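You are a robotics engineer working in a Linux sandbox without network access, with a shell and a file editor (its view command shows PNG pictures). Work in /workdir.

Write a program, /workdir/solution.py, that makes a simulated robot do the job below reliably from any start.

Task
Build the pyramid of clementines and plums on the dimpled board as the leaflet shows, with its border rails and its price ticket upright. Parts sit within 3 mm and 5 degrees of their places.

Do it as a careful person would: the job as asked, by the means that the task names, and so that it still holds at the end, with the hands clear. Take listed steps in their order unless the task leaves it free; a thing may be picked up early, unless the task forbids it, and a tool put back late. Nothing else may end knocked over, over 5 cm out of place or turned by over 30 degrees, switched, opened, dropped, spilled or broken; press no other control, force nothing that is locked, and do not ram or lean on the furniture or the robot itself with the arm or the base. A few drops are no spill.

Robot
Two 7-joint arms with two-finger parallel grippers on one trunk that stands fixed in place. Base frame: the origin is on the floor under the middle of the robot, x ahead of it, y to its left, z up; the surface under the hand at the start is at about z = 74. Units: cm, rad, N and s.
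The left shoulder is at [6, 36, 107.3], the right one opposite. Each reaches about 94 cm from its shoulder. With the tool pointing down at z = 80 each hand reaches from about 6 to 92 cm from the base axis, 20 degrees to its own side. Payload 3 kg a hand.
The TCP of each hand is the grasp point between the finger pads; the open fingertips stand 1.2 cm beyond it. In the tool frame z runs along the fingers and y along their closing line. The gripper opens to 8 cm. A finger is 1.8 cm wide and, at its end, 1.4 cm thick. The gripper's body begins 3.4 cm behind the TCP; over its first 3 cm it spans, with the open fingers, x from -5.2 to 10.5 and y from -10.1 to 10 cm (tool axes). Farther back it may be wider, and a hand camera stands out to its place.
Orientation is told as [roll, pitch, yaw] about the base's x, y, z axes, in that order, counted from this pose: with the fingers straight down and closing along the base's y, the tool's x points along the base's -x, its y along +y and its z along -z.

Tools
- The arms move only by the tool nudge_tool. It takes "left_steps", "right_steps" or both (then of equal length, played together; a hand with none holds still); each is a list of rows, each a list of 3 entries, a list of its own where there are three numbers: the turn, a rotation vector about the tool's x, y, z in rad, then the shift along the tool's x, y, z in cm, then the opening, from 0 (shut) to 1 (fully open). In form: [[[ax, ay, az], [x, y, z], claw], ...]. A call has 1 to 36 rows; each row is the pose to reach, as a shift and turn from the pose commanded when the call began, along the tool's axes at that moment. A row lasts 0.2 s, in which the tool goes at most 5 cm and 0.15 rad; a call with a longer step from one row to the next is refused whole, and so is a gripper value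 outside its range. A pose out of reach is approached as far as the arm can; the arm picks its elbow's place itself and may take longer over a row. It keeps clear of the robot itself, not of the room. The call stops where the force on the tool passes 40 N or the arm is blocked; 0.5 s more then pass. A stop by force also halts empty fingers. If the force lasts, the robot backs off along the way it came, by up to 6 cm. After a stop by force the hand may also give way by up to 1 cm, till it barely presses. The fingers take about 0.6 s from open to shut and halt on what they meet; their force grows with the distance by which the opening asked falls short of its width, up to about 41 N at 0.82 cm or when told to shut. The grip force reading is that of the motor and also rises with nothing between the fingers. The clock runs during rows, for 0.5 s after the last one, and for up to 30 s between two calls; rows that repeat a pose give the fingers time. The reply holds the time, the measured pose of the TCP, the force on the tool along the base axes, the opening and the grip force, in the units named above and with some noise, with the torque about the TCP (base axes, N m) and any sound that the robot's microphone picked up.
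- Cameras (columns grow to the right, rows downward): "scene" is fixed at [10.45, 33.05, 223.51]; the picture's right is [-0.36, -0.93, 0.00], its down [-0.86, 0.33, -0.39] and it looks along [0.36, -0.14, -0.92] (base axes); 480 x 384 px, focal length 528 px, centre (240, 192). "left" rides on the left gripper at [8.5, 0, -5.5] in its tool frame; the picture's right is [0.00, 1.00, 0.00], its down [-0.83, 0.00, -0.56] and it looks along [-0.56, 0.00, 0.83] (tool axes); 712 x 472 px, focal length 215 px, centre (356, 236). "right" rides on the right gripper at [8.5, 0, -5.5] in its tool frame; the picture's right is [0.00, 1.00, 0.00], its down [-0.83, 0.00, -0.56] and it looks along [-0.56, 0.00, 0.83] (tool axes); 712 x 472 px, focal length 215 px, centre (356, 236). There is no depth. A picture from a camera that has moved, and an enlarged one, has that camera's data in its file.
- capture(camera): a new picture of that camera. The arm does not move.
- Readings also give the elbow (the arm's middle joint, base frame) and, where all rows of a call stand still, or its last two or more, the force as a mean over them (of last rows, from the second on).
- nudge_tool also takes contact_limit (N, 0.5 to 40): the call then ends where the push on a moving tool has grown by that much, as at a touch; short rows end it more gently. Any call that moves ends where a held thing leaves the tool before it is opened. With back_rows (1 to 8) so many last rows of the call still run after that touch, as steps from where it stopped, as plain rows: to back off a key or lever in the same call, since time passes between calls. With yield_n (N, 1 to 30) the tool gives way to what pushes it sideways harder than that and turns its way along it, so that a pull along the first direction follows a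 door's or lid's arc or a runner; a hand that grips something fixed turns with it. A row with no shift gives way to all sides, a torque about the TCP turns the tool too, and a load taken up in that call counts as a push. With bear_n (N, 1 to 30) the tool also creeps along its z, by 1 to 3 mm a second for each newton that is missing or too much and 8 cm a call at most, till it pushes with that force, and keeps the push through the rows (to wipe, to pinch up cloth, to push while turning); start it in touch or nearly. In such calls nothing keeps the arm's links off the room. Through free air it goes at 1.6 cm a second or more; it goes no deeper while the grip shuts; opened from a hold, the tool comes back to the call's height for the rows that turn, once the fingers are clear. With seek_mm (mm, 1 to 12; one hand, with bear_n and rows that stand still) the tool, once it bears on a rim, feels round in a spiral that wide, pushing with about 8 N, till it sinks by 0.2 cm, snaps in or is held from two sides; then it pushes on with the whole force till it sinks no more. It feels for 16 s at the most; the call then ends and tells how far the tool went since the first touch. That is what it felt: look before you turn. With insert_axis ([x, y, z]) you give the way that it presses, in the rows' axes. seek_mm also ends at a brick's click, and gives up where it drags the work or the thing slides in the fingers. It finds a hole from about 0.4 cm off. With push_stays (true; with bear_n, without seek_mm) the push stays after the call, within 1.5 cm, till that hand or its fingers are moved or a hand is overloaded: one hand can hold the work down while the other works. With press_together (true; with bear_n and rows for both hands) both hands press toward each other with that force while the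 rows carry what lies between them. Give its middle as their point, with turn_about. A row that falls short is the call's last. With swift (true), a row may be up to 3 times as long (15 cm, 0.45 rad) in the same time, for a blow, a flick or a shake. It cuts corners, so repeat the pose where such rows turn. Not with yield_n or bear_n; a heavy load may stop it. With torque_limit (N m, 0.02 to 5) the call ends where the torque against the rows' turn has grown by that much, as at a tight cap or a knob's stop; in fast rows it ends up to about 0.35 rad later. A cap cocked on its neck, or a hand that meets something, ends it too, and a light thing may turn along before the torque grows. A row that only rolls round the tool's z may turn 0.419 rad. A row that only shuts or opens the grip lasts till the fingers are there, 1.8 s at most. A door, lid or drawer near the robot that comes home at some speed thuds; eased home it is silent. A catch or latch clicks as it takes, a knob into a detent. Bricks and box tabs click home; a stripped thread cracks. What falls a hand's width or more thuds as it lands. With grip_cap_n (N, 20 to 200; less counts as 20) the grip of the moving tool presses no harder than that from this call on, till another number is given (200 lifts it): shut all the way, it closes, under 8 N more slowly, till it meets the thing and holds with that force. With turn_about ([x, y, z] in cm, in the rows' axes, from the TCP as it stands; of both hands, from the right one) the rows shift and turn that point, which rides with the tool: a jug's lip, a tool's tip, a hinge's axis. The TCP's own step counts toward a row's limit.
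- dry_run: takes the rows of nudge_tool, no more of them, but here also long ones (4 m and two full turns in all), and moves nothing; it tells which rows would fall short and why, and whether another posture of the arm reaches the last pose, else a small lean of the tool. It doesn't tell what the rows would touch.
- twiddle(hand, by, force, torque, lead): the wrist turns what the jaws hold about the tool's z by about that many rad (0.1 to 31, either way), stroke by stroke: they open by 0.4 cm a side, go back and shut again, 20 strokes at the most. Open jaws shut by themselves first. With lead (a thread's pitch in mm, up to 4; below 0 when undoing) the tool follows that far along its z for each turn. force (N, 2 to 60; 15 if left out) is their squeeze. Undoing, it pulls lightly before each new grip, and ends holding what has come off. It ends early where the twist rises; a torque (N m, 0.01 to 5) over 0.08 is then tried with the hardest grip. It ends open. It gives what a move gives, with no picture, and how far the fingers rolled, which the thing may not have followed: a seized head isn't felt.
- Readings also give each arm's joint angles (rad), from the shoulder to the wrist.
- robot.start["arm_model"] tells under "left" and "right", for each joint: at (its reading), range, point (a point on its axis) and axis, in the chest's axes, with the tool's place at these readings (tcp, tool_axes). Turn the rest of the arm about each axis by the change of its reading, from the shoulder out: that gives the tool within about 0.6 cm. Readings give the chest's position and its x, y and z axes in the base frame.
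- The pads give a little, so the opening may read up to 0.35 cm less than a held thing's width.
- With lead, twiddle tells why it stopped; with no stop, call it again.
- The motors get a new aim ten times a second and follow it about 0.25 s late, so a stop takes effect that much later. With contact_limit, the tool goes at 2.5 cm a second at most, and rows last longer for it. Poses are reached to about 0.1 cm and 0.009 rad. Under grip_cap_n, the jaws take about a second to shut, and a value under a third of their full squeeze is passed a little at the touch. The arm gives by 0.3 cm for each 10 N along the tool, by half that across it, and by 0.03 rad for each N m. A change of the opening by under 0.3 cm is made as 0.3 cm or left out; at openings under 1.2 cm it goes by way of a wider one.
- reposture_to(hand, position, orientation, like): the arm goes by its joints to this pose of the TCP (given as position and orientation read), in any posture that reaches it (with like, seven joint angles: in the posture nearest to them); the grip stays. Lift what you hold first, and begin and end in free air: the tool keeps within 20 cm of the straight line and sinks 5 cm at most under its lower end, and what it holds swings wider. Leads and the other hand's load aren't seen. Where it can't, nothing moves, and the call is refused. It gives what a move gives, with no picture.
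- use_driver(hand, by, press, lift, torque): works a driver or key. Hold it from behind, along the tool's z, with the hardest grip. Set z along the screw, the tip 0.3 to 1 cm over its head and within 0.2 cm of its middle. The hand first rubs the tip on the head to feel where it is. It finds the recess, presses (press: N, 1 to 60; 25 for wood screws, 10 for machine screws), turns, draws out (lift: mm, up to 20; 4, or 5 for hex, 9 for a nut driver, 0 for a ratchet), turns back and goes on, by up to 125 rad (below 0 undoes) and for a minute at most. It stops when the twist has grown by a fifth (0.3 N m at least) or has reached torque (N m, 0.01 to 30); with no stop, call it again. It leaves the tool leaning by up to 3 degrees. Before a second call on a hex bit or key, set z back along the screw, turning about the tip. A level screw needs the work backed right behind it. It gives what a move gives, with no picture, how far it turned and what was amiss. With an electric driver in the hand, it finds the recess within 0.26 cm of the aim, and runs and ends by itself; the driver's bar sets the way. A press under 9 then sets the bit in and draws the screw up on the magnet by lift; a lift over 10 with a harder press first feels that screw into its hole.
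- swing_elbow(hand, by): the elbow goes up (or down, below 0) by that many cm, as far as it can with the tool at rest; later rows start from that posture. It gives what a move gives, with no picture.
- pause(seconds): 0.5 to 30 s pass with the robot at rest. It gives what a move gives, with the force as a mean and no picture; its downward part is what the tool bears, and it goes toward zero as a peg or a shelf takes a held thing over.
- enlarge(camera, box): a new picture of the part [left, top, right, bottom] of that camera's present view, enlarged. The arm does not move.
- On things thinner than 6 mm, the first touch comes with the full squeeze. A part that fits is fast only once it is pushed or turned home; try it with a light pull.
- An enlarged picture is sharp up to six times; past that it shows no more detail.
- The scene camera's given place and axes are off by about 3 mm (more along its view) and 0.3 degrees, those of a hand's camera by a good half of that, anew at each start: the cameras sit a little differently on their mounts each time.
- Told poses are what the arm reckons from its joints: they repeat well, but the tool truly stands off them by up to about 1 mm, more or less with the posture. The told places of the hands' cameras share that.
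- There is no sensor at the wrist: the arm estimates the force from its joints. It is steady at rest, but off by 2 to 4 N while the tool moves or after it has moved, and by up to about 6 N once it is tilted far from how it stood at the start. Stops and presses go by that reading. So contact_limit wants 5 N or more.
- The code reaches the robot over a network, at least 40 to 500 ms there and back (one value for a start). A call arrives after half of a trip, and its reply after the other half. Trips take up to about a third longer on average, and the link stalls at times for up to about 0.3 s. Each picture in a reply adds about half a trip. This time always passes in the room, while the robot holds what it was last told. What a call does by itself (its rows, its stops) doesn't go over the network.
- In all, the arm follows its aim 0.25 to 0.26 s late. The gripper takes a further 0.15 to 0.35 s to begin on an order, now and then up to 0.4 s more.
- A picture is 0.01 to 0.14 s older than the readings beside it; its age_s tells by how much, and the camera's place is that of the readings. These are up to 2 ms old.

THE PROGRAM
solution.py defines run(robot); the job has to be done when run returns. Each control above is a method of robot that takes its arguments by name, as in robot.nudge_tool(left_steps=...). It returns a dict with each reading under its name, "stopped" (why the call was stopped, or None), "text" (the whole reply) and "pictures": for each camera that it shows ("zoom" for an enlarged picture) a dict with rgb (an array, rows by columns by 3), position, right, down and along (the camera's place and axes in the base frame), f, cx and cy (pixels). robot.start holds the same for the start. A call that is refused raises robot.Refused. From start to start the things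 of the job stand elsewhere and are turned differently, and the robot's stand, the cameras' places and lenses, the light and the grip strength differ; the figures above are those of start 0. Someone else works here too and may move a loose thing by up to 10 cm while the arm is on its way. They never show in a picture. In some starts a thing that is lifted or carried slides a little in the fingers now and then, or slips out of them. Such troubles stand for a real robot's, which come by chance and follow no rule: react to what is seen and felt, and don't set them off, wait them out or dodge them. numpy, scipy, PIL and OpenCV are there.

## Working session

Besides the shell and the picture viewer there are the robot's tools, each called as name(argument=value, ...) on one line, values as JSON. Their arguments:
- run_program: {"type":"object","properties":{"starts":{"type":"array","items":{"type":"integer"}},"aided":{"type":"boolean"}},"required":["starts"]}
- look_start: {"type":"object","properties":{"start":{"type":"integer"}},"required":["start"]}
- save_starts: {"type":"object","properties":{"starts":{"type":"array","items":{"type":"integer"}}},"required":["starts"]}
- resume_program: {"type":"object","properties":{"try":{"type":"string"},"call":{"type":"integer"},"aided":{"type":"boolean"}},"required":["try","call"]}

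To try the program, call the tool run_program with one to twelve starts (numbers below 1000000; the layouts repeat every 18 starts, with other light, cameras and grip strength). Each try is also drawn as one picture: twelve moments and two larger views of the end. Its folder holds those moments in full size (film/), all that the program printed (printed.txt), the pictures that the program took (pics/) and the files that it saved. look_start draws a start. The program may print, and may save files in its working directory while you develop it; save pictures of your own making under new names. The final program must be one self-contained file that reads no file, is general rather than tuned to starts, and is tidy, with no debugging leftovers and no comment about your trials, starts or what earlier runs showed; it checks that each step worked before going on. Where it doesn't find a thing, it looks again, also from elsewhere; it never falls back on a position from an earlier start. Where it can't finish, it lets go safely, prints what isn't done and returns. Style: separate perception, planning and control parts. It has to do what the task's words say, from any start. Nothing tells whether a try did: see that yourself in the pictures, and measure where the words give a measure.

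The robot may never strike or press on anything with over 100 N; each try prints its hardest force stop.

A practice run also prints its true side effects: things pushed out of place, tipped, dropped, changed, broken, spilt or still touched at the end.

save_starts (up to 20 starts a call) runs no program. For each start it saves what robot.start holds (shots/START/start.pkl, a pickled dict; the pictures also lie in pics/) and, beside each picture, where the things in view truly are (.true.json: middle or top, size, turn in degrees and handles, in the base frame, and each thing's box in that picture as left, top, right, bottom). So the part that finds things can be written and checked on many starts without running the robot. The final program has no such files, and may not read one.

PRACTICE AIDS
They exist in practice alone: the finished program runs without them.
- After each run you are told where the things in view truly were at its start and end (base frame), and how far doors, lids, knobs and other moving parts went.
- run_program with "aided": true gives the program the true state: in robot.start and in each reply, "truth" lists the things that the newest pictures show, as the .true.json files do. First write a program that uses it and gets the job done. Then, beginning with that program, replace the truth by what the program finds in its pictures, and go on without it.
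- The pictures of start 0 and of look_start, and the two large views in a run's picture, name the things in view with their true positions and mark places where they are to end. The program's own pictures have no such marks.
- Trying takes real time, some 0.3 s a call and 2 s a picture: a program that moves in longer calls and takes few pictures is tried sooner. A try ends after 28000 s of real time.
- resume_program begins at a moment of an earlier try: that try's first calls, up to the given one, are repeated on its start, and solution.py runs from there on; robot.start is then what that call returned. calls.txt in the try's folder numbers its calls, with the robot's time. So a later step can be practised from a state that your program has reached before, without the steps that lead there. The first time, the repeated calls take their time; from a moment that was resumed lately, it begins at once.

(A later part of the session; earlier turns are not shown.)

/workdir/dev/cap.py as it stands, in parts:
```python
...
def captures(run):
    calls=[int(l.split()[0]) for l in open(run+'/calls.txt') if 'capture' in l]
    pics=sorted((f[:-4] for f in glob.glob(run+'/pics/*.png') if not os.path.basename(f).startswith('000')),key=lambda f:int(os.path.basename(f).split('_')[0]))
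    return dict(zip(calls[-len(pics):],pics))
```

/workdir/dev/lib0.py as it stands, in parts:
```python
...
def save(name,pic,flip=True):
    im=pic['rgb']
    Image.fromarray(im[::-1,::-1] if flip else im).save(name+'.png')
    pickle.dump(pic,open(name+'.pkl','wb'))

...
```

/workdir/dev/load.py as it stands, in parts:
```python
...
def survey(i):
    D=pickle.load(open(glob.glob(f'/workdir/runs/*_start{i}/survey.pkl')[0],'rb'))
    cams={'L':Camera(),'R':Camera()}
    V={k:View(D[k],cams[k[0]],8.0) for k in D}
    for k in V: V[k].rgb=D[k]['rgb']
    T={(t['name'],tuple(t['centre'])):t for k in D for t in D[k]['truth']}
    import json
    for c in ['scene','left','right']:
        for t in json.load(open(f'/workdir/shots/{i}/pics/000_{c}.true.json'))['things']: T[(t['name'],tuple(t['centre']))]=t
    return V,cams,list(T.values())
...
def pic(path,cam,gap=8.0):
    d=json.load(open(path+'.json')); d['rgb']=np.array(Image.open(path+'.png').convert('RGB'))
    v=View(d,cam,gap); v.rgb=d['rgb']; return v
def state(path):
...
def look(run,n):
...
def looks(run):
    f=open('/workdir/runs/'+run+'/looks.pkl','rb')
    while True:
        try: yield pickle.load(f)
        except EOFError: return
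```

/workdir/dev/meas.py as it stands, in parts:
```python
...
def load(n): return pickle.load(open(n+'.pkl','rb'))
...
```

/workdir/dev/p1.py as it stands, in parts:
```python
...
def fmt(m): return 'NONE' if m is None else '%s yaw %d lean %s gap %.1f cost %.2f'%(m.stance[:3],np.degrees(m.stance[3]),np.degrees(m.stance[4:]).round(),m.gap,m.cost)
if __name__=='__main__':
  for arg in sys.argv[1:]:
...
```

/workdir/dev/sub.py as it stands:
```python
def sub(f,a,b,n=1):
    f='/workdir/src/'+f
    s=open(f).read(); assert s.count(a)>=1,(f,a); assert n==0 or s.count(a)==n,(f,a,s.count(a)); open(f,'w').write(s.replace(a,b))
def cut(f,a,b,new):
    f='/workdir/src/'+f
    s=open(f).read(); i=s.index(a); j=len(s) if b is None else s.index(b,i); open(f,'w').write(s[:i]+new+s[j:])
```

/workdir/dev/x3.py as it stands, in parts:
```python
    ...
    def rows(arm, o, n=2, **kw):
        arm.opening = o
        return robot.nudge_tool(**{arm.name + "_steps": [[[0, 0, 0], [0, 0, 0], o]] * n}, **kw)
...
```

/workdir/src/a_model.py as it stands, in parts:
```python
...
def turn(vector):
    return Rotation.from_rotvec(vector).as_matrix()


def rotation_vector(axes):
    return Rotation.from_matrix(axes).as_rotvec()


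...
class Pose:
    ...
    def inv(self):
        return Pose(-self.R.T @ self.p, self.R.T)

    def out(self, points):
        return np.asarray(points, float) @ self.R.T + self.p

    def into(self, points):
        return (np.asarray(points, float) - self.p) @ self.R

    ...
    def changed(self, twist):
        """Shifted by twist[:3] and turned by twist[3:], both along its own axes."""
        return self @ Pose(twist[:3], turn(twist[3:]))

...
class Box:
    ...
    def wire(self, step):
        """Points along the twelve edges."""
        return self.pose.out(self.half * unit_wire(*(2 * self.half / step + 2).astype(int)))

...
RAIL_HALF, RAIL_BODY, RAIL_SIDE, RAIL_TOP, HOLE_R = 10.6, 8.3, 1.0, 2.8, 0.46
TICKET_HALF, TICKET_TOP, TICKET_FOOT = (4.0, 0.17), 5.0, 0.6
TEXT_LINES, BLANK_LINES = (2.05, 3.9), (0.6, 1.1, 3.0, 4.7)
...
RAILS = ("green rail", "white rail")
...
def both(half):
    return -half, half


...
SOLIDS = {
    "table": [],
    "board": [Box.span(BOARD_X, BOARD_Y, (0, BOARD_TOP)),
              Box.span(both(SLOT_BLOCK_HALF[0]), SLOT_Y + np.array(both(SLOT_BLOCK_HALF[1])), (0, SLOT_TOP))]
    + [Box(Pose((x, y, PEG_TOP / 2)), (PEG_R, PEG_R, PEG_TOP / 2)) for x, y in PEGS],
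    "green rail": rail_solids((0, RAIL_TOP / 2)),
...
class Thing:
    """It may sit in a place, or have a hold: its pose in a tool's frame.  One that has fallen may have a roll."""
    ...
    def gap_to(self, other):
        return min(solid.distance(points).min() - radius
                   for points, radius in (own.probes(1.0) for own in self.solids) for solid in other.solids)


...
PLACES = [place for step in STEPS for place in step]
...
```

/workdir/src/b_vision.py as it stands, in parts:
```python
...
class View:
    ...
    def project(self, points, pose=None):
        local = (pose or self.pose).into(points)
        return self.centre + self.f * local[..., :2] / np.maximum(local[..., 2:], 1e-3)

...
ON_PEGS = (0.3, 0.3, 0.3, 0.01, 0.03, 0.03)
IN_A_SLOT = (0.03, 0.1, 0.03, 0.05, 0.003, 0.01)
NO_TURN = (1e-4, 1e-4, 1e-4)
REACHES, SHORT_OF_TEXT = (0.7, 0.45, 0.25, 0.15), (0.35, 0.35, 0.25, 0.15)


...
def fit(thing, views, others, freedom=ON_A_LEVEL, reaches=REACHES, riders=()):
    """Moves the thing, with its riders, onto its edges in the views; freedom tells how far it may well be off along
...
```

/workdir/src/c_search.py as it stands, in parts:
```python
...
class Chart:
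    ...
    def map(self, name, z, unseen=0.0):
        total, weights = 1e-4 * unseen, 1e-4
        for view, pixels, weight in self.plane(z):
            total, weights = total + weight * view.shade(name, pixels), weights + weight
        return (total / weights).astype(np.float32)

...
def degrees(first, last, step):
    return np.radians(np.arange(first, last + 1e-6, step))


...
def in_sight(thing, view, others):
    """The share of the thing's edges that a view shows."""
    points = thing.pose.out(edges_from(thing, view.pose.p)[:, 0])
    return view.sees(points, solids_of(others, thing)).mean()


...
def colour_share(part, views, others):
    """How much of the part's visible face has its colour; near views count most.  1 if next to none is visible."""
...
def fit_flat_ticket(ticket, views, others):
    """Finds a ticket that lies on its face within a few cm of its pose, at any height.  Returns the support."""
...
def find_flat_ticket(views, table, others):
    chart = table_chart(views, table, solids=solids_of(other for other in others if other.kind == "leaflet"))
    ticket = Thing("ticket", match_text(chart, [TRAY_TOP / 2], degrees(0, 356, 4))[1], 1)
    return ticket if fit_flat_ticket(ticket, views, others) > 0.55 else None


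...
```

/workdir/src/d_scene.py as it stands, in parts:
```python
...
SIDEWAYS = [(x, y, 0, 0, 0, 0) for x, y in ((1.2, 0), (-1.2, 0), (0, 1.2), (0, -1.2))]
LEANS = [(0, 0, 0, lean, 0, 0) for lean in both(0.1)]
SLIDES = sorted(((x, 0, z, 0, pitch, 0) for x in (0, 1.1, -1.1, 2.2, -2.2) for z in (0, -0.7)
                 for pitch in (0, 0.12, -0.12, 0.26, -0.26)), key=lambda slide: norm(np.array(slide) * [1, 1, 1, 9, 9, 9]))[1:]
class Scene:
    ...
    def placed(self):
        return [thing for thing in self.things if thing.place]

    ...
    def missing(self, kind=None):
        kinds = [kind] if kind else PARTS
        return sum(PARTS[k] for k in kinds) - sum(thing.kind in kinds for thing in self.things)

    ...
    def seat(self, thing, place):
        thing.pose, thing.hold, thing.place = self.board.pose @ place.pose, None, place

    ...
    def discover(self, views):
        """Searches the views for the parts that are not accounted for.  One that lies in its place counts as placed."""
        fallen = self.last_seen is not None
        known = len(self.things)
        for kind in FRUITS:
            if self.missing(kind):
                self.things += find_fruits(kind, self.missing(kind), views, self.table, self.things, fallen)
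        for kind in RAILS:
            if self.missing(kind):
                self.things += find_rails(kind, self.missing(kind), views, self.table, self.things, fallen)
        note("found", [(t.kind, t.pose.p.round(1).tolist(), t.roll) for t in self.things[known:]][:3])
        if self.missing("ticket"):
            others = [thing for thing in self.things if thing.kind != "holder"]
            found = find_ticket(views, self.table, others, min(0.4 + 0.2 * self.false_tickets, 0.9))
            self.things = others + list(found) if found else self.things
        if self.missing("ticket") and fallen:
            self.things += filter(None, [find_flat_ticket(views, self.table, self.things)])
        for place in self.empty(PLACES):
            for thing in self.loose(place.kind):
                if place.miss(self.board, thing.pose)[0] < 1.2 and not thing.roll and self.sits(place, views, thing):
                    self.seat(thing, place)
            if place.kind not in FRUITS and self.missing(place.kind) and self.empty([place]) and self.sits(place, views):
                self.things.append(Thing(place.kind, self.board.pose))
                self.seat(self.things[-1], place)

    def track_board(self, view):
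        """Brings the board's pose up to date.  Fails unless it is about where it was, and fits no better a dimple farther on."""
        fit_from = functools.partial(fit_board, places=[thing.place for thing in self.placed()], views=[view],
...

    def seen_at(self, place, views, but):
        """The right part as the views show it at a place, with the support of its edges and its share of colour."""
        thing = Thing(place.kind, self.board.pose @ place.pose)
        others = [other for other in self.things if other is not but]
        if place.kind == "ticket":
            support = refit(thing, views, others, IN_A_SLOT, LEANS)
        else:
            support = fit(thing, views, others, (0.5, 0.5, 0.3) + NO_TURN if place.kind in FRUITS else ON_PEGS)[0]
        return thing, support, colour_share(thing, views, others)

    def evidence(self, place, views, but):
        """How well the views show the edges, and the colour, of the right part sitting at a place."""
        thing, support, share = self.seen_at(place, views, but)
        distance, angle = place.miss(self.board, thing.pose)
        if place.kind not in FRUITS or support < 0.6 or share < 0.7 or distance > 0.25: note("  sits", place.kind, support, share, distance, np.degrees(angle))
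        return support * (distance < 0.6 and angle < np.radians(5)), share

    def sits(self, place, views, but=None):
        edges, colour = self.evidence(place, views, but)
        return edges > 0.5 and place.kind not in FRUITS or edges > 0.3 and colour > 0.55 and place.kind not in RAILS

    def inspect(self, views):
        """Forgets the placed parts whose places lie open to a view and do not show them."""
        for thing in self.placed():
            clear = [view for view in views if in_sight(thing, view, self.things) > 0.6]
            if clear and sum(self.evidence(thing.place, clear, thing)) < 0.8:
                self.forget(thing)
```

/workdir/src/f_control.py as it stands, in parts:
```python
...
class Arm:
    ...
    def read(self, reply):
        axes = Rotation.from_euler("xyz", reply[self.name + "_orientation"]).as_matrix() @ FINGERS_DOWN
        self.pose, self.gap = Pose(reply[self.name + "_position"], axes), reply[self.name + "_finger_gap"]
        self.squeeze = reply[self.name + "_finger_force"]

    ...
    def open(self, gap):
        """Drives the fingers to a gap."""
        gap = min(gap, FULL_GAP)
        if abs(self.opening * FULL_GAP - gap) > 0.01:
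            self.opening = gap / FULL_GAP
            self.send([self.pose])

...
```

```bash
cd /workdir && cat > /tmp/t1.py <<'E'
exec(open('/workdir/dev/load.py').read())
import sys
run=sys.argv[1]; rows=[]
for n in map(int,sys.argv[2:]):
    s,v=look(run,n)
    s.track_board(v)
    pl=PLACES[-1]
    tk=[t for t in s.things if t.kind=='ticket'][0]
    seen,sup,col=s.seen_at(pl,[v],tk)
    off=(s.board.pose@pl.pose).inv()@seen.pose
    print(n,'eye in ticket frame',seen.pose.into(v.pose.p),'sup',sup,'col',col,off.p,np.degrees(rotation_vector(off.R)))
    c=v.project(seen.pose.out([0,0,2.5]))
    k=6;w,h=70,45
    x0,y0=int(c[0])-w,int(c[1])-h
    im=cv2.resize(v.rgb[y0:y0+2*h,x0:x0+2*w],None,fx=k,fy=k,interpolation=cv2.INTER_CUBIC); im2=im.copy()
    for pose,colr in ((s.board.pose@pl.pose,(0,255,0)),(seen.pose,(255,0,0))):
        for p in v.project(SOLIDS['ticket'][0].placed(pose).wire(0.3)):
            q=np.round((p+.5-[x0,y0])*k-.5).astype(int); im2[q[1]:q[1]+2,q[0]:q[0]+2]=colr
    rows.append(np.hstack([im,im2]))
Image.fromarray(np.vstack(rows)).save('/tmp/b.png')
E
python3 /tmp/t1.py 031_start52 406 410 414
```

```text
406 eye in ticket frame [11.36  0.04 14.89] sup 0.7275534691902491 col 0.6322049946817431 [-0.   -0.04  0.  ] [-0.27  0.   -0.99]
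410 eye in ticket frame [-8.23 -1.28 23.88] sup 0.6840651522545744 col 0.7811835159867283 [-0.   0.1  0. ] [ 0.43 -0.   -0.02]
414 eye in ticket frame [ 7.71  1.22 23.78] sup 0.6022257645497747 col 0.011445828142870927 [ 0.   -0.05 -0.01] [ 7.14  0.02 -0.38]
```

View /tmp/b.png

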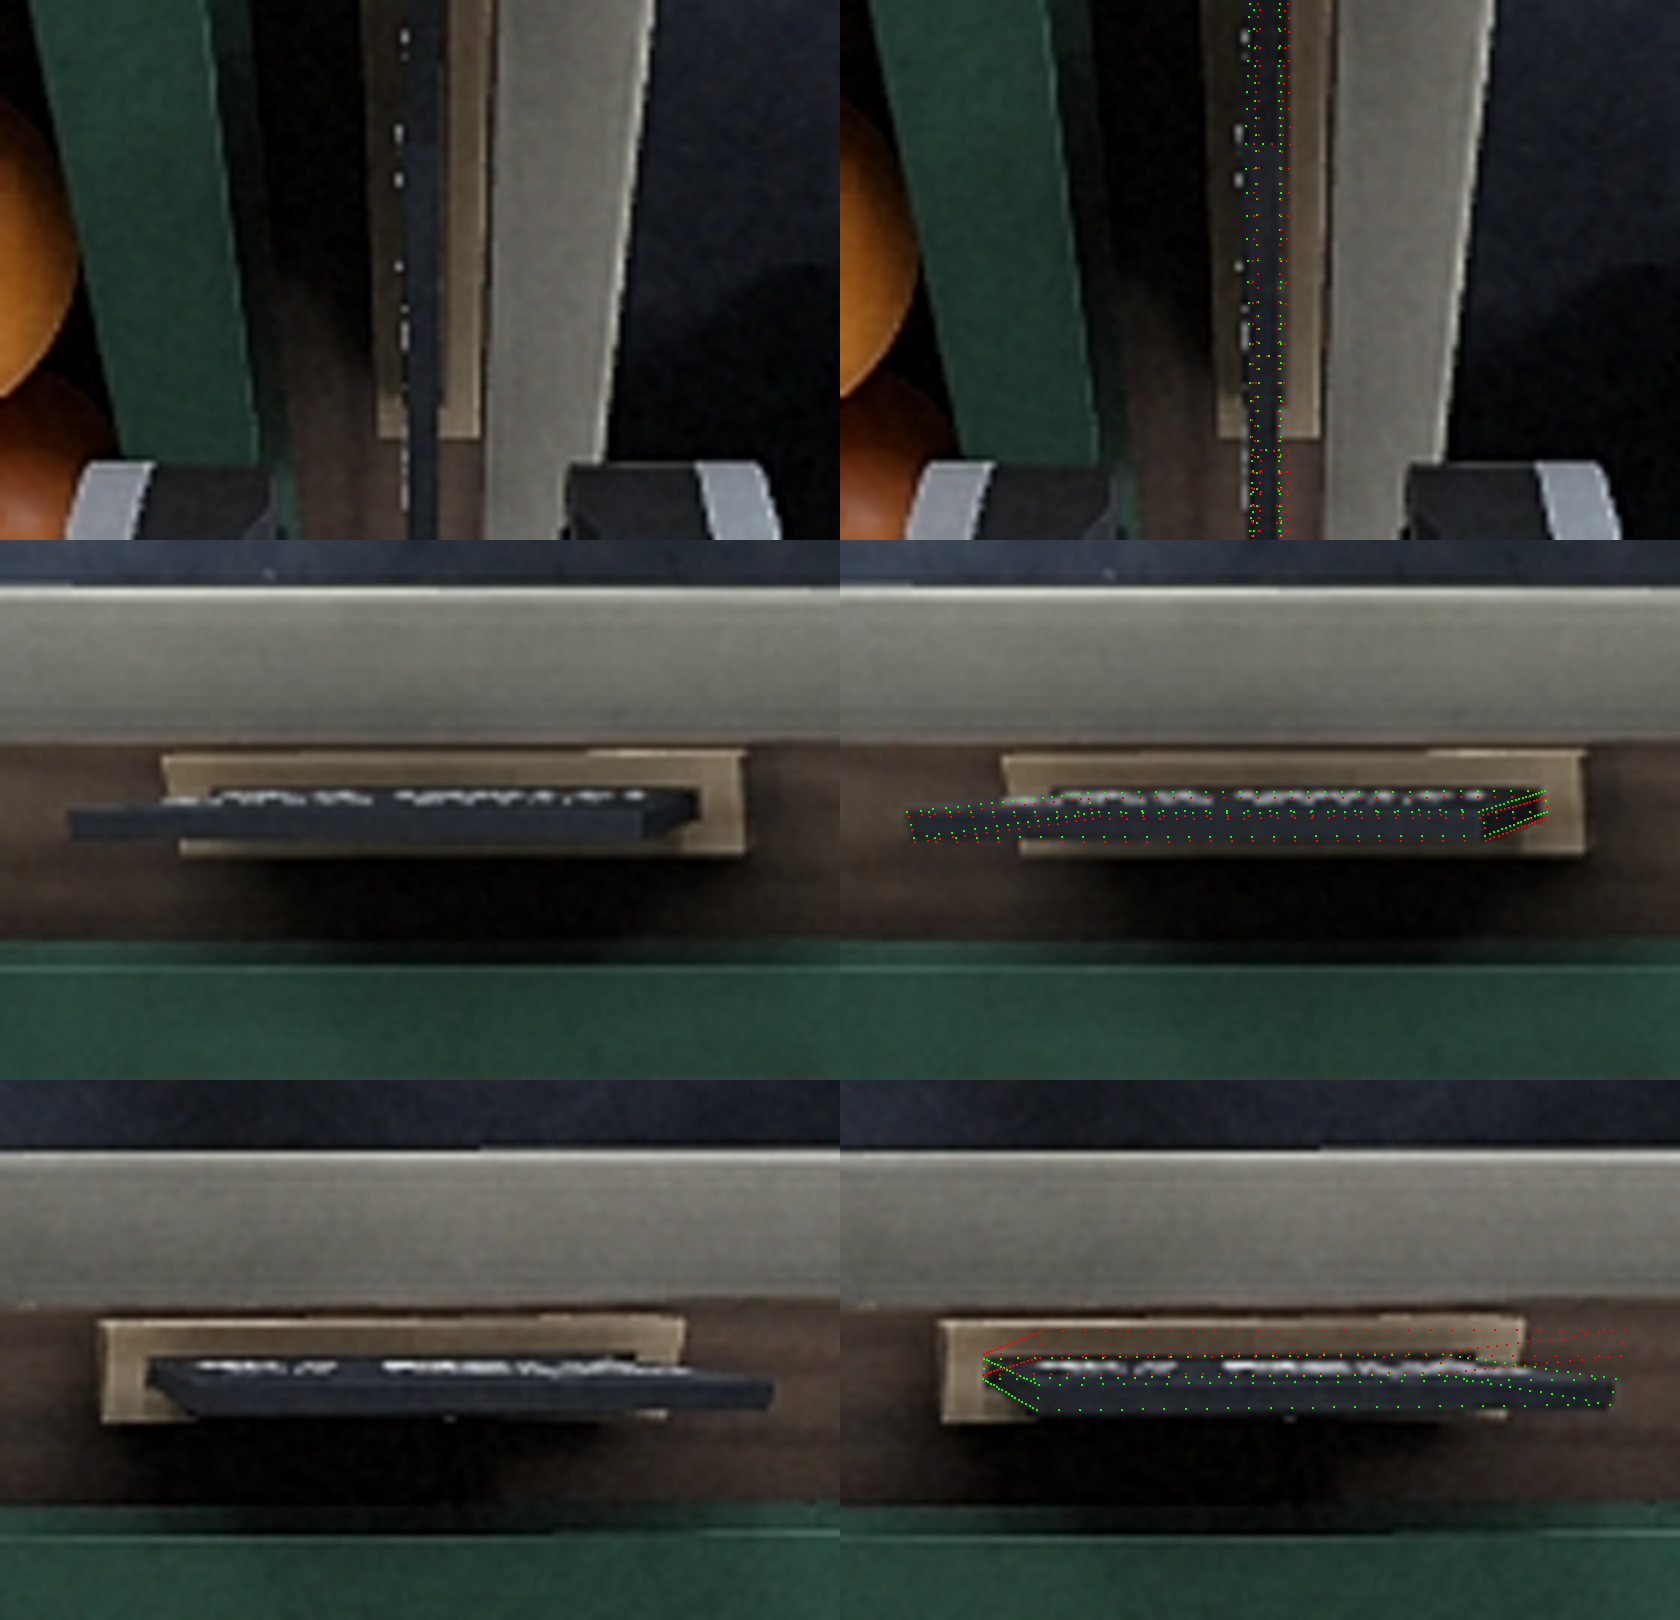

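```bash
cd /workdir && grep -H " lean " runs/*/log.txt | awk '{print $1,$NF}' | sed 's/runs\///; s/\/log.txt:\[/ /' | awk '$3>1.5' | head -40; ls runs/*/looks.pkl | wc -l; nproc
cat > /tmp/t2.py <<'E'
exec(open('/workdir/dev/load.py').read())
import sys,os
from multiprocessing import Pool
def note(*a): pass
pl=PLACES[-1]
def work(run):
    out=[]
    for d in looks(run):
        if not any(t[0]=='ticket' and t[3] is not None for t in d['things']): continue
        try: s,v=look2(run,d)
        except Exception as e: continue
        if not s.track_board(v): continue
        tk=[t for t in s.things if t.kind=='ticket'][0]
        others=[o for o in s.things if o is not tk]
        line='%s %d in %.2f'%(run,d['n'],in_sight(tk,v,s.things))
        for lean in (0,-0.1,0.1):
            t=Thing('ticket',(s.board.pose@pl.pose).changed(np.array([0,0,0,lean,0,0])))
            sup=fit(t,[v],others,IN_A_SLOT)[0]
            off=(s.board.pose@pl.pose).inv()@t.pose
            line+=' | %5.1f s%.2f c%.2f'%(np.degrees(rotation_vector(off.R)[0]),sup,colour_share(t,[v],others))
        out.append(line)
    return out
def look2(run,d):
    sys.path.insert(0,'/workdir/dev')
    from cap import captures
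    f='/tmp/_s%d.pkl'%os.getpid(); pickle.dump(d,open(f,'wb')); s,cams=state(f)
    for t,h in zip(s.things,d['holds']): t.hold=h and Pose(*h)
    return s,pic(captures('/workdir/runs/'+run)[d['n']],cams[d['arm']],d['gap'])
if __name__=='__main__':
    runs=sorted(p.split('/')[-2] for p in glob.glob('/workdir/runs/*/looks.pkl'))
    with Pool(4) as P:
        for o in P.imap(work,runs):
            for l in o: print(l)
E
python3 /tmp/t2.py > /tmp/t2.out 2>&1; wc -l /tmp/t2.out; cat /tmp/t2.out | cut -c1-110
```

```text
012_start2 23 1.59
012_start2 51 2.75
012_start2 168 1.83
012_start2 183 1.91
012_start2 215 1.91
012_start2 234 2.14
012_start2 307 1.91
012_start2 342 1.94
012_start2 346 2.64
012_start2 379 3.81
014_start2 370 1.57
014_start2 377 2.64
014_start2 379 1.52
014_start2 396 1.90
014_start2 406 2.58
015_start0 49 3.29
015_start0 67 2.68
015_start0 165 1.80
015_start0 168 2.13
015_start0 182 1.91
015_start0 213 1.91
015_start0 230 1.91
015_start0 284 2.23
015_start0 304 3.65
015_start0 313 5.99
015_start0 318 5.33
015_start12 49 1.99
015_start12 172 1.83
015_start12 187 1.91
015_start12 219 2.14
015_start12 238 1.91
015_start12 294 1.82
015_start17 44 2.02
015_start17 46 2.32
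015_start17 46 3.52
015_start17 46 3.82
015_start17 46 3.97
015_start17 171 2.00
015_start17 174 2.13
015_start17 188 1.90
32
2
76 /tmp/t2.out
019_start0 395 in 0.91 |  -1.0 s0.84 c0.52 |  -1.1 s0.83 c0.52 |   6.0 s0.69 c0.03
019_start0 397 in 0.61 |  -0.5 s0.53 c0.77 |  -5.2 s0.28 c0.82 |   7.4 s0.63 c0.01
019_start0 399 in 0.61 |  -0.3 s0.59 c1.00 |  -0.8 s0.58 c1.00 |   8.9 s0.63 c0.00
019_start3 398 in 0.91 |  -0.2 s0.54 c1.00 |   1.3 s0.57 c1.00 |   6.3 s0.63 c0.33
019_start3 400 in 0.00 |   0.0 s0.00 c1.00 |  -5.7 s0.00 c1.00 |   5.7 s0.00 c1.00
019_start3 403 in 0.44 |   0.2 s0.91 c0.49 |  -1.1 s0.91 c0.49 |   1.2 s0.91 c0.49
024_start22 364 in 0.91 |  -1.1 s0.77 c0.76 |  -1.2 s0.77 c0.76 |   5.8 s0.66 c0.07
024_start22 366 in 0.61 |  -1.1 s0.50 c0.61 |  -5.1 s0.40 c0.75 |   5.8 s0.68 c0.04
024_start22 369 in 0.61 |  -0.4 s0.54 c0.98 |  -1.0 s0.52 c0.98 |   8.1 s0.68 c0.00
024_start24 346 in 0.91 |  -0.2 s0.71 c0.76 |  -0.5 s0.86 c0.75 |   6.5 s0.70 c0.02
024_start24 348 in 0.61 |   0.4 s1.00 c0.90 |  -1.9 s0.47 c0.99 |   5.7 s0.65 c0.28
024_start24 350 in 0.61 |  -2.5 s0.35 c0.79 |  -3.6 s0.34 c0.74 |   8.3 s0.77 c0.06
024_start25 385 in 0.91 |  -0.2 s0.72 c0.64 |  -0.4 s0.72 c0.65 |   6.2 s0.67 c0.04
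024_start25 387 in 0.61 |  -0.1 s0.48 c0.09 |  -1.7 s0.49 c0.11 |   0.9 s0.46 c0.08
024_start25 390 in 0.61 |   0.9 s0.52 c1.00 |   0.4 s0.52 c1.00 |   1.3 s0.52 c1.00
024_start26 330 in 0.91 |   0.6 s0.76 c1.00 |  -0.7 s0.84 c1.00 |   6.2 s0.60 c0.17
024_start26 332 in 0.06 |   0.0 s0.00 c1.00 |  -5.7 s0.00 c1.00 |   3.3 s0.00 c1.00
024_start26 335 in 0.39 |  -1.0 s0.93 c0.61 |  -2.3 s0.93 c0.60 |  -0.0 s0.93 c0.61
024_start28 342 in 0.91 |   6.0 s0.98 c0.70 |  -7.2 s0.21 c0.10 |   6.3 s0.98 c0.70
024_start28 348 in 0.61 |   2.5 s0.46 c0.88 |  -6.0 s0.33 c0.50 |   5.8 s1.00 c0.52
024_start28 351 in 0.61 |   1.7 s0.48 c0.90 |  -7.3 s0.21 c0.19 |   5.8 s0.92 c0.73
024_start29 360 in 0.91 |   0.1 s0.78 c0.61 |  -0.1 s0.81 c0.60 |   2.4 s0.98 c0.43
024_start29 362 in 0.61 |   1.7 s0.86 c0.53 |  -4.6 s0.24 c0.40 |   2.1 s0.86 c0.54
024_start29 365 in 0.61 |   2.6 s0.57 c0.98 |  -7.6 s0.31 c0.14 |   2.5 s0.71 c0.97
026_start27 383 in 0.61 |  -0.5 s1.00 c0.76 |  -0.8 s1.00 c0.76 |   6.8 s0.64 c0.00
026_start27 385 in 0.61 |   0.2 s0.68 c0.54 |  -0.7 s0.70 c0.50 |   0.8 s0.64 c0.58
026_start27 387 in 0.61 |  -0.7 s0.65 c0.96 |  -1.2 s0.64 c0.95 |   8.7 s0.62 c0.00
026_start31 347 in 0.91 |  -0.5 s0.75 c0.70 |  -0.7 s0.75 c0.70 |   6.3 s0.68 c0.06
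026_start31 349 in 0.61 |   0.0 s0.67 c0.59 |  -0.7 s0.62 c0.56 |   8.3 s0.55 c0.00
026_start31 351 in 0.61 |  -0.9 s0.33 c0.60 |  -6.1 s0.25 c0.73 |   5.4 s0.67 c0.00
026_start32 351 in 0.61 |  -0.4 s0.73 c1.00 |  -0.7 s0.79 c1.00 |   5.3 s0.72 c0.47
026_start32 353 in 0.11 |  -0.0 s1.00 c1.00 |  -5.3 s0.79 c1.00 |   5.0 s0.70 c1.00
026_start32 355 in 0.14 |   0.1 s1.00 c0.65 |  -1.4 s1.00 c0.63 |   1.5 s1.00 c0.67
026_start33 394 in 0.91 |  -0.0 s0.55 c0.99 |  -8.4 s0.24 c0.62 |   6.2 s0.58 c0.30
026_start33 396 in 0.13 |  -0.4 s1.00 c0.57 |  -3.4 s0.61 c0.65 |   1.3 s0.93 c0.63
026_start33 398 in 0.05 |   0.0 s0.00 c1.00 |  -5.7 s0.00 c1.00 |   5.7 s0.00 c1.00
026_start37 361 in 0.91 |  -1.4 s0.84 c0.96 |  -1.0 s0.73 c0.96 |   6.0 s0.72 c0.05
026_start37 363 in 0.61 |  -0.4 s0.76 c0.14 |  -1.2 s0.76 c0.14 |   0.2 s0.78 c0.14
026_start37 365 in 0.23 |  -0.2 s1.00 c0.37 |  -4.4 s0.79 c0.17 |   0.6 s0.93 c0.36
026_start38 360 in 0.91 |  -0.3 s0.85 c0.67 |  -0.8 s0.97 c0.67 |   5.7 s0.71 c0.09
026_start38 362 in 0.61 |   0.1 s0.68 c0.44 |  -0.4 s0.72 c0.43 |   0.5 s0.67 c0.45
026_start38 364 in 0.61 |  -0.3 s0.41 c0.93 |  -1.1 s0.43 c0.89 |   7.1 s0.50 c0.03
028_start30 372 in 0.91 |   1.2 s0.85 c0.95 |  -0.9 s0.79 c0.95 |   6.1 s0.64 c0.01
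028_start30 374 in 0.61 |   0.2 s0.55 c0.68 |  -5.5 s0.29 c0.70 |   1.6 s0.64 c0.83
028_start30 376 in 0.61 |   0.3 s0.52 c0.99 |  -6.7 s0.11 c0.57 |   6.5 s0.60 c0.00
028_start35 374 in 0.91 |   0.3 s0.93 c0.36 |  -1.3 s0.85 c0.36 |   5.5 s0.64 c0.08
028_start35 377 in 0.27 |  -0.2 s1.00 c0.83 |  -0.8 s1.00 c0.83 |   0.3 s1.00 c0.83
028_start35 380 in 0.61 |  -0.2 s0.67 c0.65 |  -4.7 s0.75 c0.66 |   0.6 s0.67 c0.65
028_start36 361 in 0.91 |  -0.9 s0.92 c0.60 |  -1.1 s0.92 c0.59 |   5.9 s0.53 c0.01
028_start36 363 in 0.61 |   0.6 s0.64 c0.47 |  -0.3 s0.57 c0.46 |   1.4 s0.68 c0.49
028_start36 365 in 0.61 |  -0.2 s0.61 c0.93 |  -7.5 s0.15 c0.51 |   0.7 s0.61 c0.97
028_start39 359 in 0.61 |   0.5 s0.92 c1.00 |  -6.8 s0.23 c0.16 |   7.6 s0.68 c0.03
028_start39 361 in 0.17 |  -0.9 s0.94 c0.82 |  -4.1 s0.81 c0.82 |   5.4 s0.66 c0.90
028_start39 364 in 0.44 |   0.3 s0.91 c0.63 |  -1.0 s0.91 c0.62 |   1.3 s0.91 c0.63
028_start40 378 in 0.91 |  -0.2 s0.73 c0.56 |  -0.4 s0.73 c0.56 |   6.5 s0.64 c0.05
028_start40 380 in 0.61 |  -0.2 s0.41 c0.26 |  -4.3 s0.40 c0.56 |   8.8 s0.66 c0.00
028_start40 383 in 0.91 |   0.4 s0.76 c0.84 |   0.0 s0.76 c0.84 |   8.3 s0.64 c0.00
028_start41 415 in 0.61 |  -0.1 s0.94 c0.50 |  -1.9 s0.71 c0.49 |   5.2 s0.67 c0.11
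028_start41 419 in 0.61 |  -0.5 s0.57 c0.46 |  -1.1 s0.57 c0.45 |   7.5 s0.55 c0.01
028_start41 421 in 0.61 |   0.2 s0.56 c0.82 |  -0.6 s0.55 c0.78 |   4.3 s0.52 c0.09
028_start42 360 in 0.91 |  -0.0 s0.84 c0.77 |  -0.2 s0.84 c0.77 |   6.3 s0.65 c0.11
028_start42 362 in 0.61 |   0.9 s1.00 c0.79 |  -2.0 s0.63 c0.92 |   6.5 s0.62 c0.21
028_start42 364 in 0.61 |  -2.4 s0.34 c0.81 |  -3.9 s0.29 c0.78 |   8.1 s0.49 c0.04
028_start43 386 in 0.91 |   2.7 s0.98 c0.43 |  -7.1 s0.31 c0.12 |   2.8 s0.98 c0.44
028_start43 388 in 0.61 |   2.7 s0.62 c0.41 |  -4.7 s0.35 c0.46 |   3.1 s0.62 c0.41
028_start43 391 in 0.61 |   0.8 s0.77 c1.00 |  -0.9 s0.87 c0.98 |   2.9 s0.94 c0.97
028_start52 372 in 0.91 |  -0.3 s0.73 c0.62 |  -0.7 s0.73 c0.62 |   6.5 s0.65 c0.04
028_start52 374 in 0.61 |   0.3 s0.61 c0.76 |  -1.1 s0.61 c0.62 |   1.0 s0.56 c0.81
028_start52 377 in 0.61 |   0.1 s0.37 c0.75 |  -6.9 s0.24 c0.69 |   3.6 s0.27 c0.09
029_start44 404 in 0.91 |  -1.7 s0.56 c1.00 |  -2.1 s0.55 c1.00 |   6.3 s0.64 c0.02
029_start44 410 in 0.91 |   0.7 s0.70 c1.00 |  -6.6 s0.21 c0.13 |   6.9 s0.60 c0.21
029_start44 413 in 0.53 |  -0.7 s0.86 c0.58 |  -1.9 s0.84 c0.58 |   0.2 s0.86 c0.58
029_start44 416 in 0.13 |  -0.4 s0.50 c1.00 |  -6.1 s0.74 c1.00 |   5.9 s0.07 c1.00
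031_start52 406 in 0.91 |  -0.3 s0.73 c0.63 |  -1.2 s0.71 c0.63 |   6.5 s0.67 c0.00
031_start52 410 in 0.61 |   0.4 s0.68 c0.78 |  -0.4 s0.66 c0.76 |   6.9 s0.44 c0.01
031_start52 414 in 0.61 |  -0.9 s0.40 c0.76 |  -6.6 s0.22 c0.82 |   7.1 s0.60 c0.01
```

```bash
cd /workdir && cat > /tmp/e.py <<'E'
exec(open('/workdir/dev/sub.py').read())
cut('d_scene.py','    def seen_at(self','    def evidence(self','''    def seen_at(self, place, views, but):
        """The right part as the views show it at a place, with the support of its edges and its share of colour.
        The ticket may lean; its edges alone cannot be told from those of the slot's block."""
        others, options = [other for other in self.things if other is not but], []
        freedom = IN_A_SLOT if place.kind == "ticket" else ON_PEGS if place.kind in RAILS else IN_A_POCKET
        for lean in (0, *both(TICKET_LEAN)) if place.kind == "ticket" else (0,):
            thing = Thing(place.kind, self.board.pose @ place.pose @ Pose(axes=turn(X * lean)))
            options.append((thing, fit(thing, views, others, freedom)[0], colour_share(thing, views, others)))
        return max(options, key=lambda option: (option[1] - 0.8 * option[0].pose.tilt) * np.sqrt(option[2]))

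''')
sub('d_scene.py','LEANS = [(0, 0, 0, lean, 0, 0) for lean in both(0.1)]\n','')
sub('a_model.py','TICKET_HALF, TICKET_TOP, TICKET_FOOT = (4.0, 0.17), 5.0, 0.6','TICKET_HALF, TICKET_TOP, TICKET_FOOT, TICKET_LEAN = (4.0, 0.17), 5.0, 0.6, 0.1')
sub('b_vision.py','''NO_TURN = (1e-4, 1e-4, 1e-4)
''','''NO_TURN = (1e-4, 1e-4, 1e-4)
IN_A_POCKET = (0.5, 0.5, 0.3) + NO_TURN
''')
sub('d_scene.py','''        if self.missing("ticket") and fallen:
            self.things += filter(None, [find_flat_ticket(views, self.table, self.things)])
''','')
sub('d_scene.py','''                self.seat(self.things[-1], place)
''','''                self.seat(self.things[-1], place)
        if self.missing("ticket") and fallen:
            self.things += filter(None, [find_flat_ticket(views, self.table, self.things)])
''')
sub('c_search.py','''    return ticket if fit_flat_ticket(ticket, views, others) > 0.55 else None
''','''    support = fit_flat_ticket(ticket, views, others)
    return ticket if support > 0.55 and all(ticket.gap_to(other) > -0.4 for other in others if other.kind != "holder") else None
''')
E
cat dev/sub.py; python3 /tmp/e.py && cat > /tmp/t3.py <<'E'
exec(open('/tmp/t2.py').read().split("def work")[0])
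exec("def look2"+open('/tmp/t2.py').read().split("def look2")[1].split("if __name__")[0])
def work(run):
    out=[];last=[]
    for d in looks(run):
        if not any(t[0]=='ticket' and t[3] is not None for t in d['things']): continue
        try: s,v=look2(run,d)
        except Exception as e: continue
        if not s.track_board(v): continue
        tk=[t for t in s.things if t.kind=='ticket'][0]
        t,a,b=s.seen_at(pl,[v],tk); last.append(v)
        out.append('%4.1f s%.2f c%.2f %s'%(np.degrees(t.pose.tilt),a,b,'' if s.sits(pl,[v],tk) else 'NO'))
    if out:
        s.inspect(last[-2:]); return run+' | '.join(['']+out)+' missing %d'%s.missing()
if __name__=='__main__':
    runs=sorted(p.split('/')[-2] for p in glob.glob('/workdir/runs/*/looks.pkl'))
    with Pool(2) as P:
        for o in P.imap(work,runs):
            if o: print(o)
E
python3 /tmp/t3.py
```

```text
def sub(f,a,b,n=1):
    f='/workdir/src/'+f
    s=open(f).read(); assert s.count(a)>=1,(f,a); assert n==0 or s.count(a)==n,(f,a,s.count(a)); open(f,'w').write(s.replace(a,b))
def cut(f,a,b,new):
    f='/workdir/src/'+f
    s=open(f).read(); i=s.index(a); j=len(s) if b is None else s.index(b,i); open(f,'w').write(s[:i]+new+s[j:])
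019_start0 |  1.0 s0.84 c0.52  |  0.5 s0.53 c0.77  |  0.3 s0.59 c1.00  missing 0
019_start3 |  1.3 s0.57 c1.00  |  0.0 s0.00 c1.00 NO |  0.2 s0.91 c0.49  missing 0
024_start22 |  1.1 s0.77 c0.76  |  1.1 s0.50 c0.61  |  0.4 s0.54 c0.98  missing 0
024_start24 |  0.5 s0.86 c0.75  |  0.4 s1.00 c0.90  |  2.5 s0.35 c0.79  missing 0
024_start25 |  0.4 s0.72 c0.65  |  1.7 s0.49 c0.11 NO |  0.4 s0.52 c1.00  missing 0
024_start26 |  0.7 s0.84 c1.00  |  0.0 s0.00 c1.00 NO |  0.0 s0.93 c0.61  missing 0
024_start28 |  6.0 s0.98 c0.70 NO |  5.8 s1.00 c0.52 NO |  5.8 s0.92 c0.73 NO missing 0
024_start29 |  0.1 s0.81 c0.60  |  1.7 s0.86 c0.53  |  2.5 s0.71 c0.97  missing 0
026_start27 |  0.5 s1.00 c0.76  |  0.2 s0.68 c0.54  |  0.7 s0.65 c0.96  missing 0
026_start31 |  0.5 s0.75 c0.70  |  0.0 s0.67 c0.59  |  0.9 s0.33 c0.60  missing 0
026_start32 |  0.7 s0.79 c1.00  |  0.0 s1.00 c1.00  |  0.1 s1.00 c0.65  missing 0
026_start33 |  0.0 s0.55 c0.99  |  0.4 s1.00 c0.57  |  0.0 s0.00 c1.00 NO missing 0
026_start37 |  1.4 s0.84 c0.96  |  0.2 s0.78 c0.14  |  0.2 s1.00 c0.37  missing 0
026_start38 |  0.8 s0.97 c0.67  |  0.4 s0.72 c0.43  |  0.3 s0.41 c0.93  missing 0
028_start30 |  1.2 s0.85 c0.95  |  1.6 s0.64 c0.83  |  0.3 s0.52 c0.99  missing 0
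028_start35 |  0.3 s0.93 c0.36  |  0.3 s1.00 c0.83  |  4.7 s0.75 c0.66  missing 0
028_start36 |  0.9 s0.92 c0.60  |  1.4 s0.68 c0.49  |  0.7 s0.61 c0.97  missing 0
028_start39 |  0.5 s0.92 c1.00  |  0.9 s0.94 c0.82  |  0.3 s0.91 c0.63  missing 0
028_start40 |  0.4 s0.73 c0.56  |  4.3 s0.40 c0.56  |  0.0 s0.76 c0.84  missing 0
028_start41 |  0.1 s0.94 c0.50  |  0.5 s0.57 c0.46  |  0.2 s0.56 c0.82  missing 0
028_start42 |  0.0 s0.84 c0.77  |  0.9 s1.00 c0.79  |  2.4 s0.34 c0.81  missing 0
028_start43 |  2.8 s0.98 c0.44  |  2.7 s0.62 c0.41  |  2.9 s0.94 c0.97  missing 0
028_start52 |  0.3 s0.73 c0.62  |  0.3 s0.61 c0.76  |  0.1 s0.37 c0.75  missing 0
029_start44 |  1.7 s0.56 c1.00  |  0.7 s0.70 c1.00  |  0.2 s0.86 c0.58  |  6.1 s0.74 c1.00 NO missing 0
031_start52 |  0.3 s0.73 c0.63  |  0.4 s0.68 c0.78  |  0.9 s0.40 c0.76  missing 0
```

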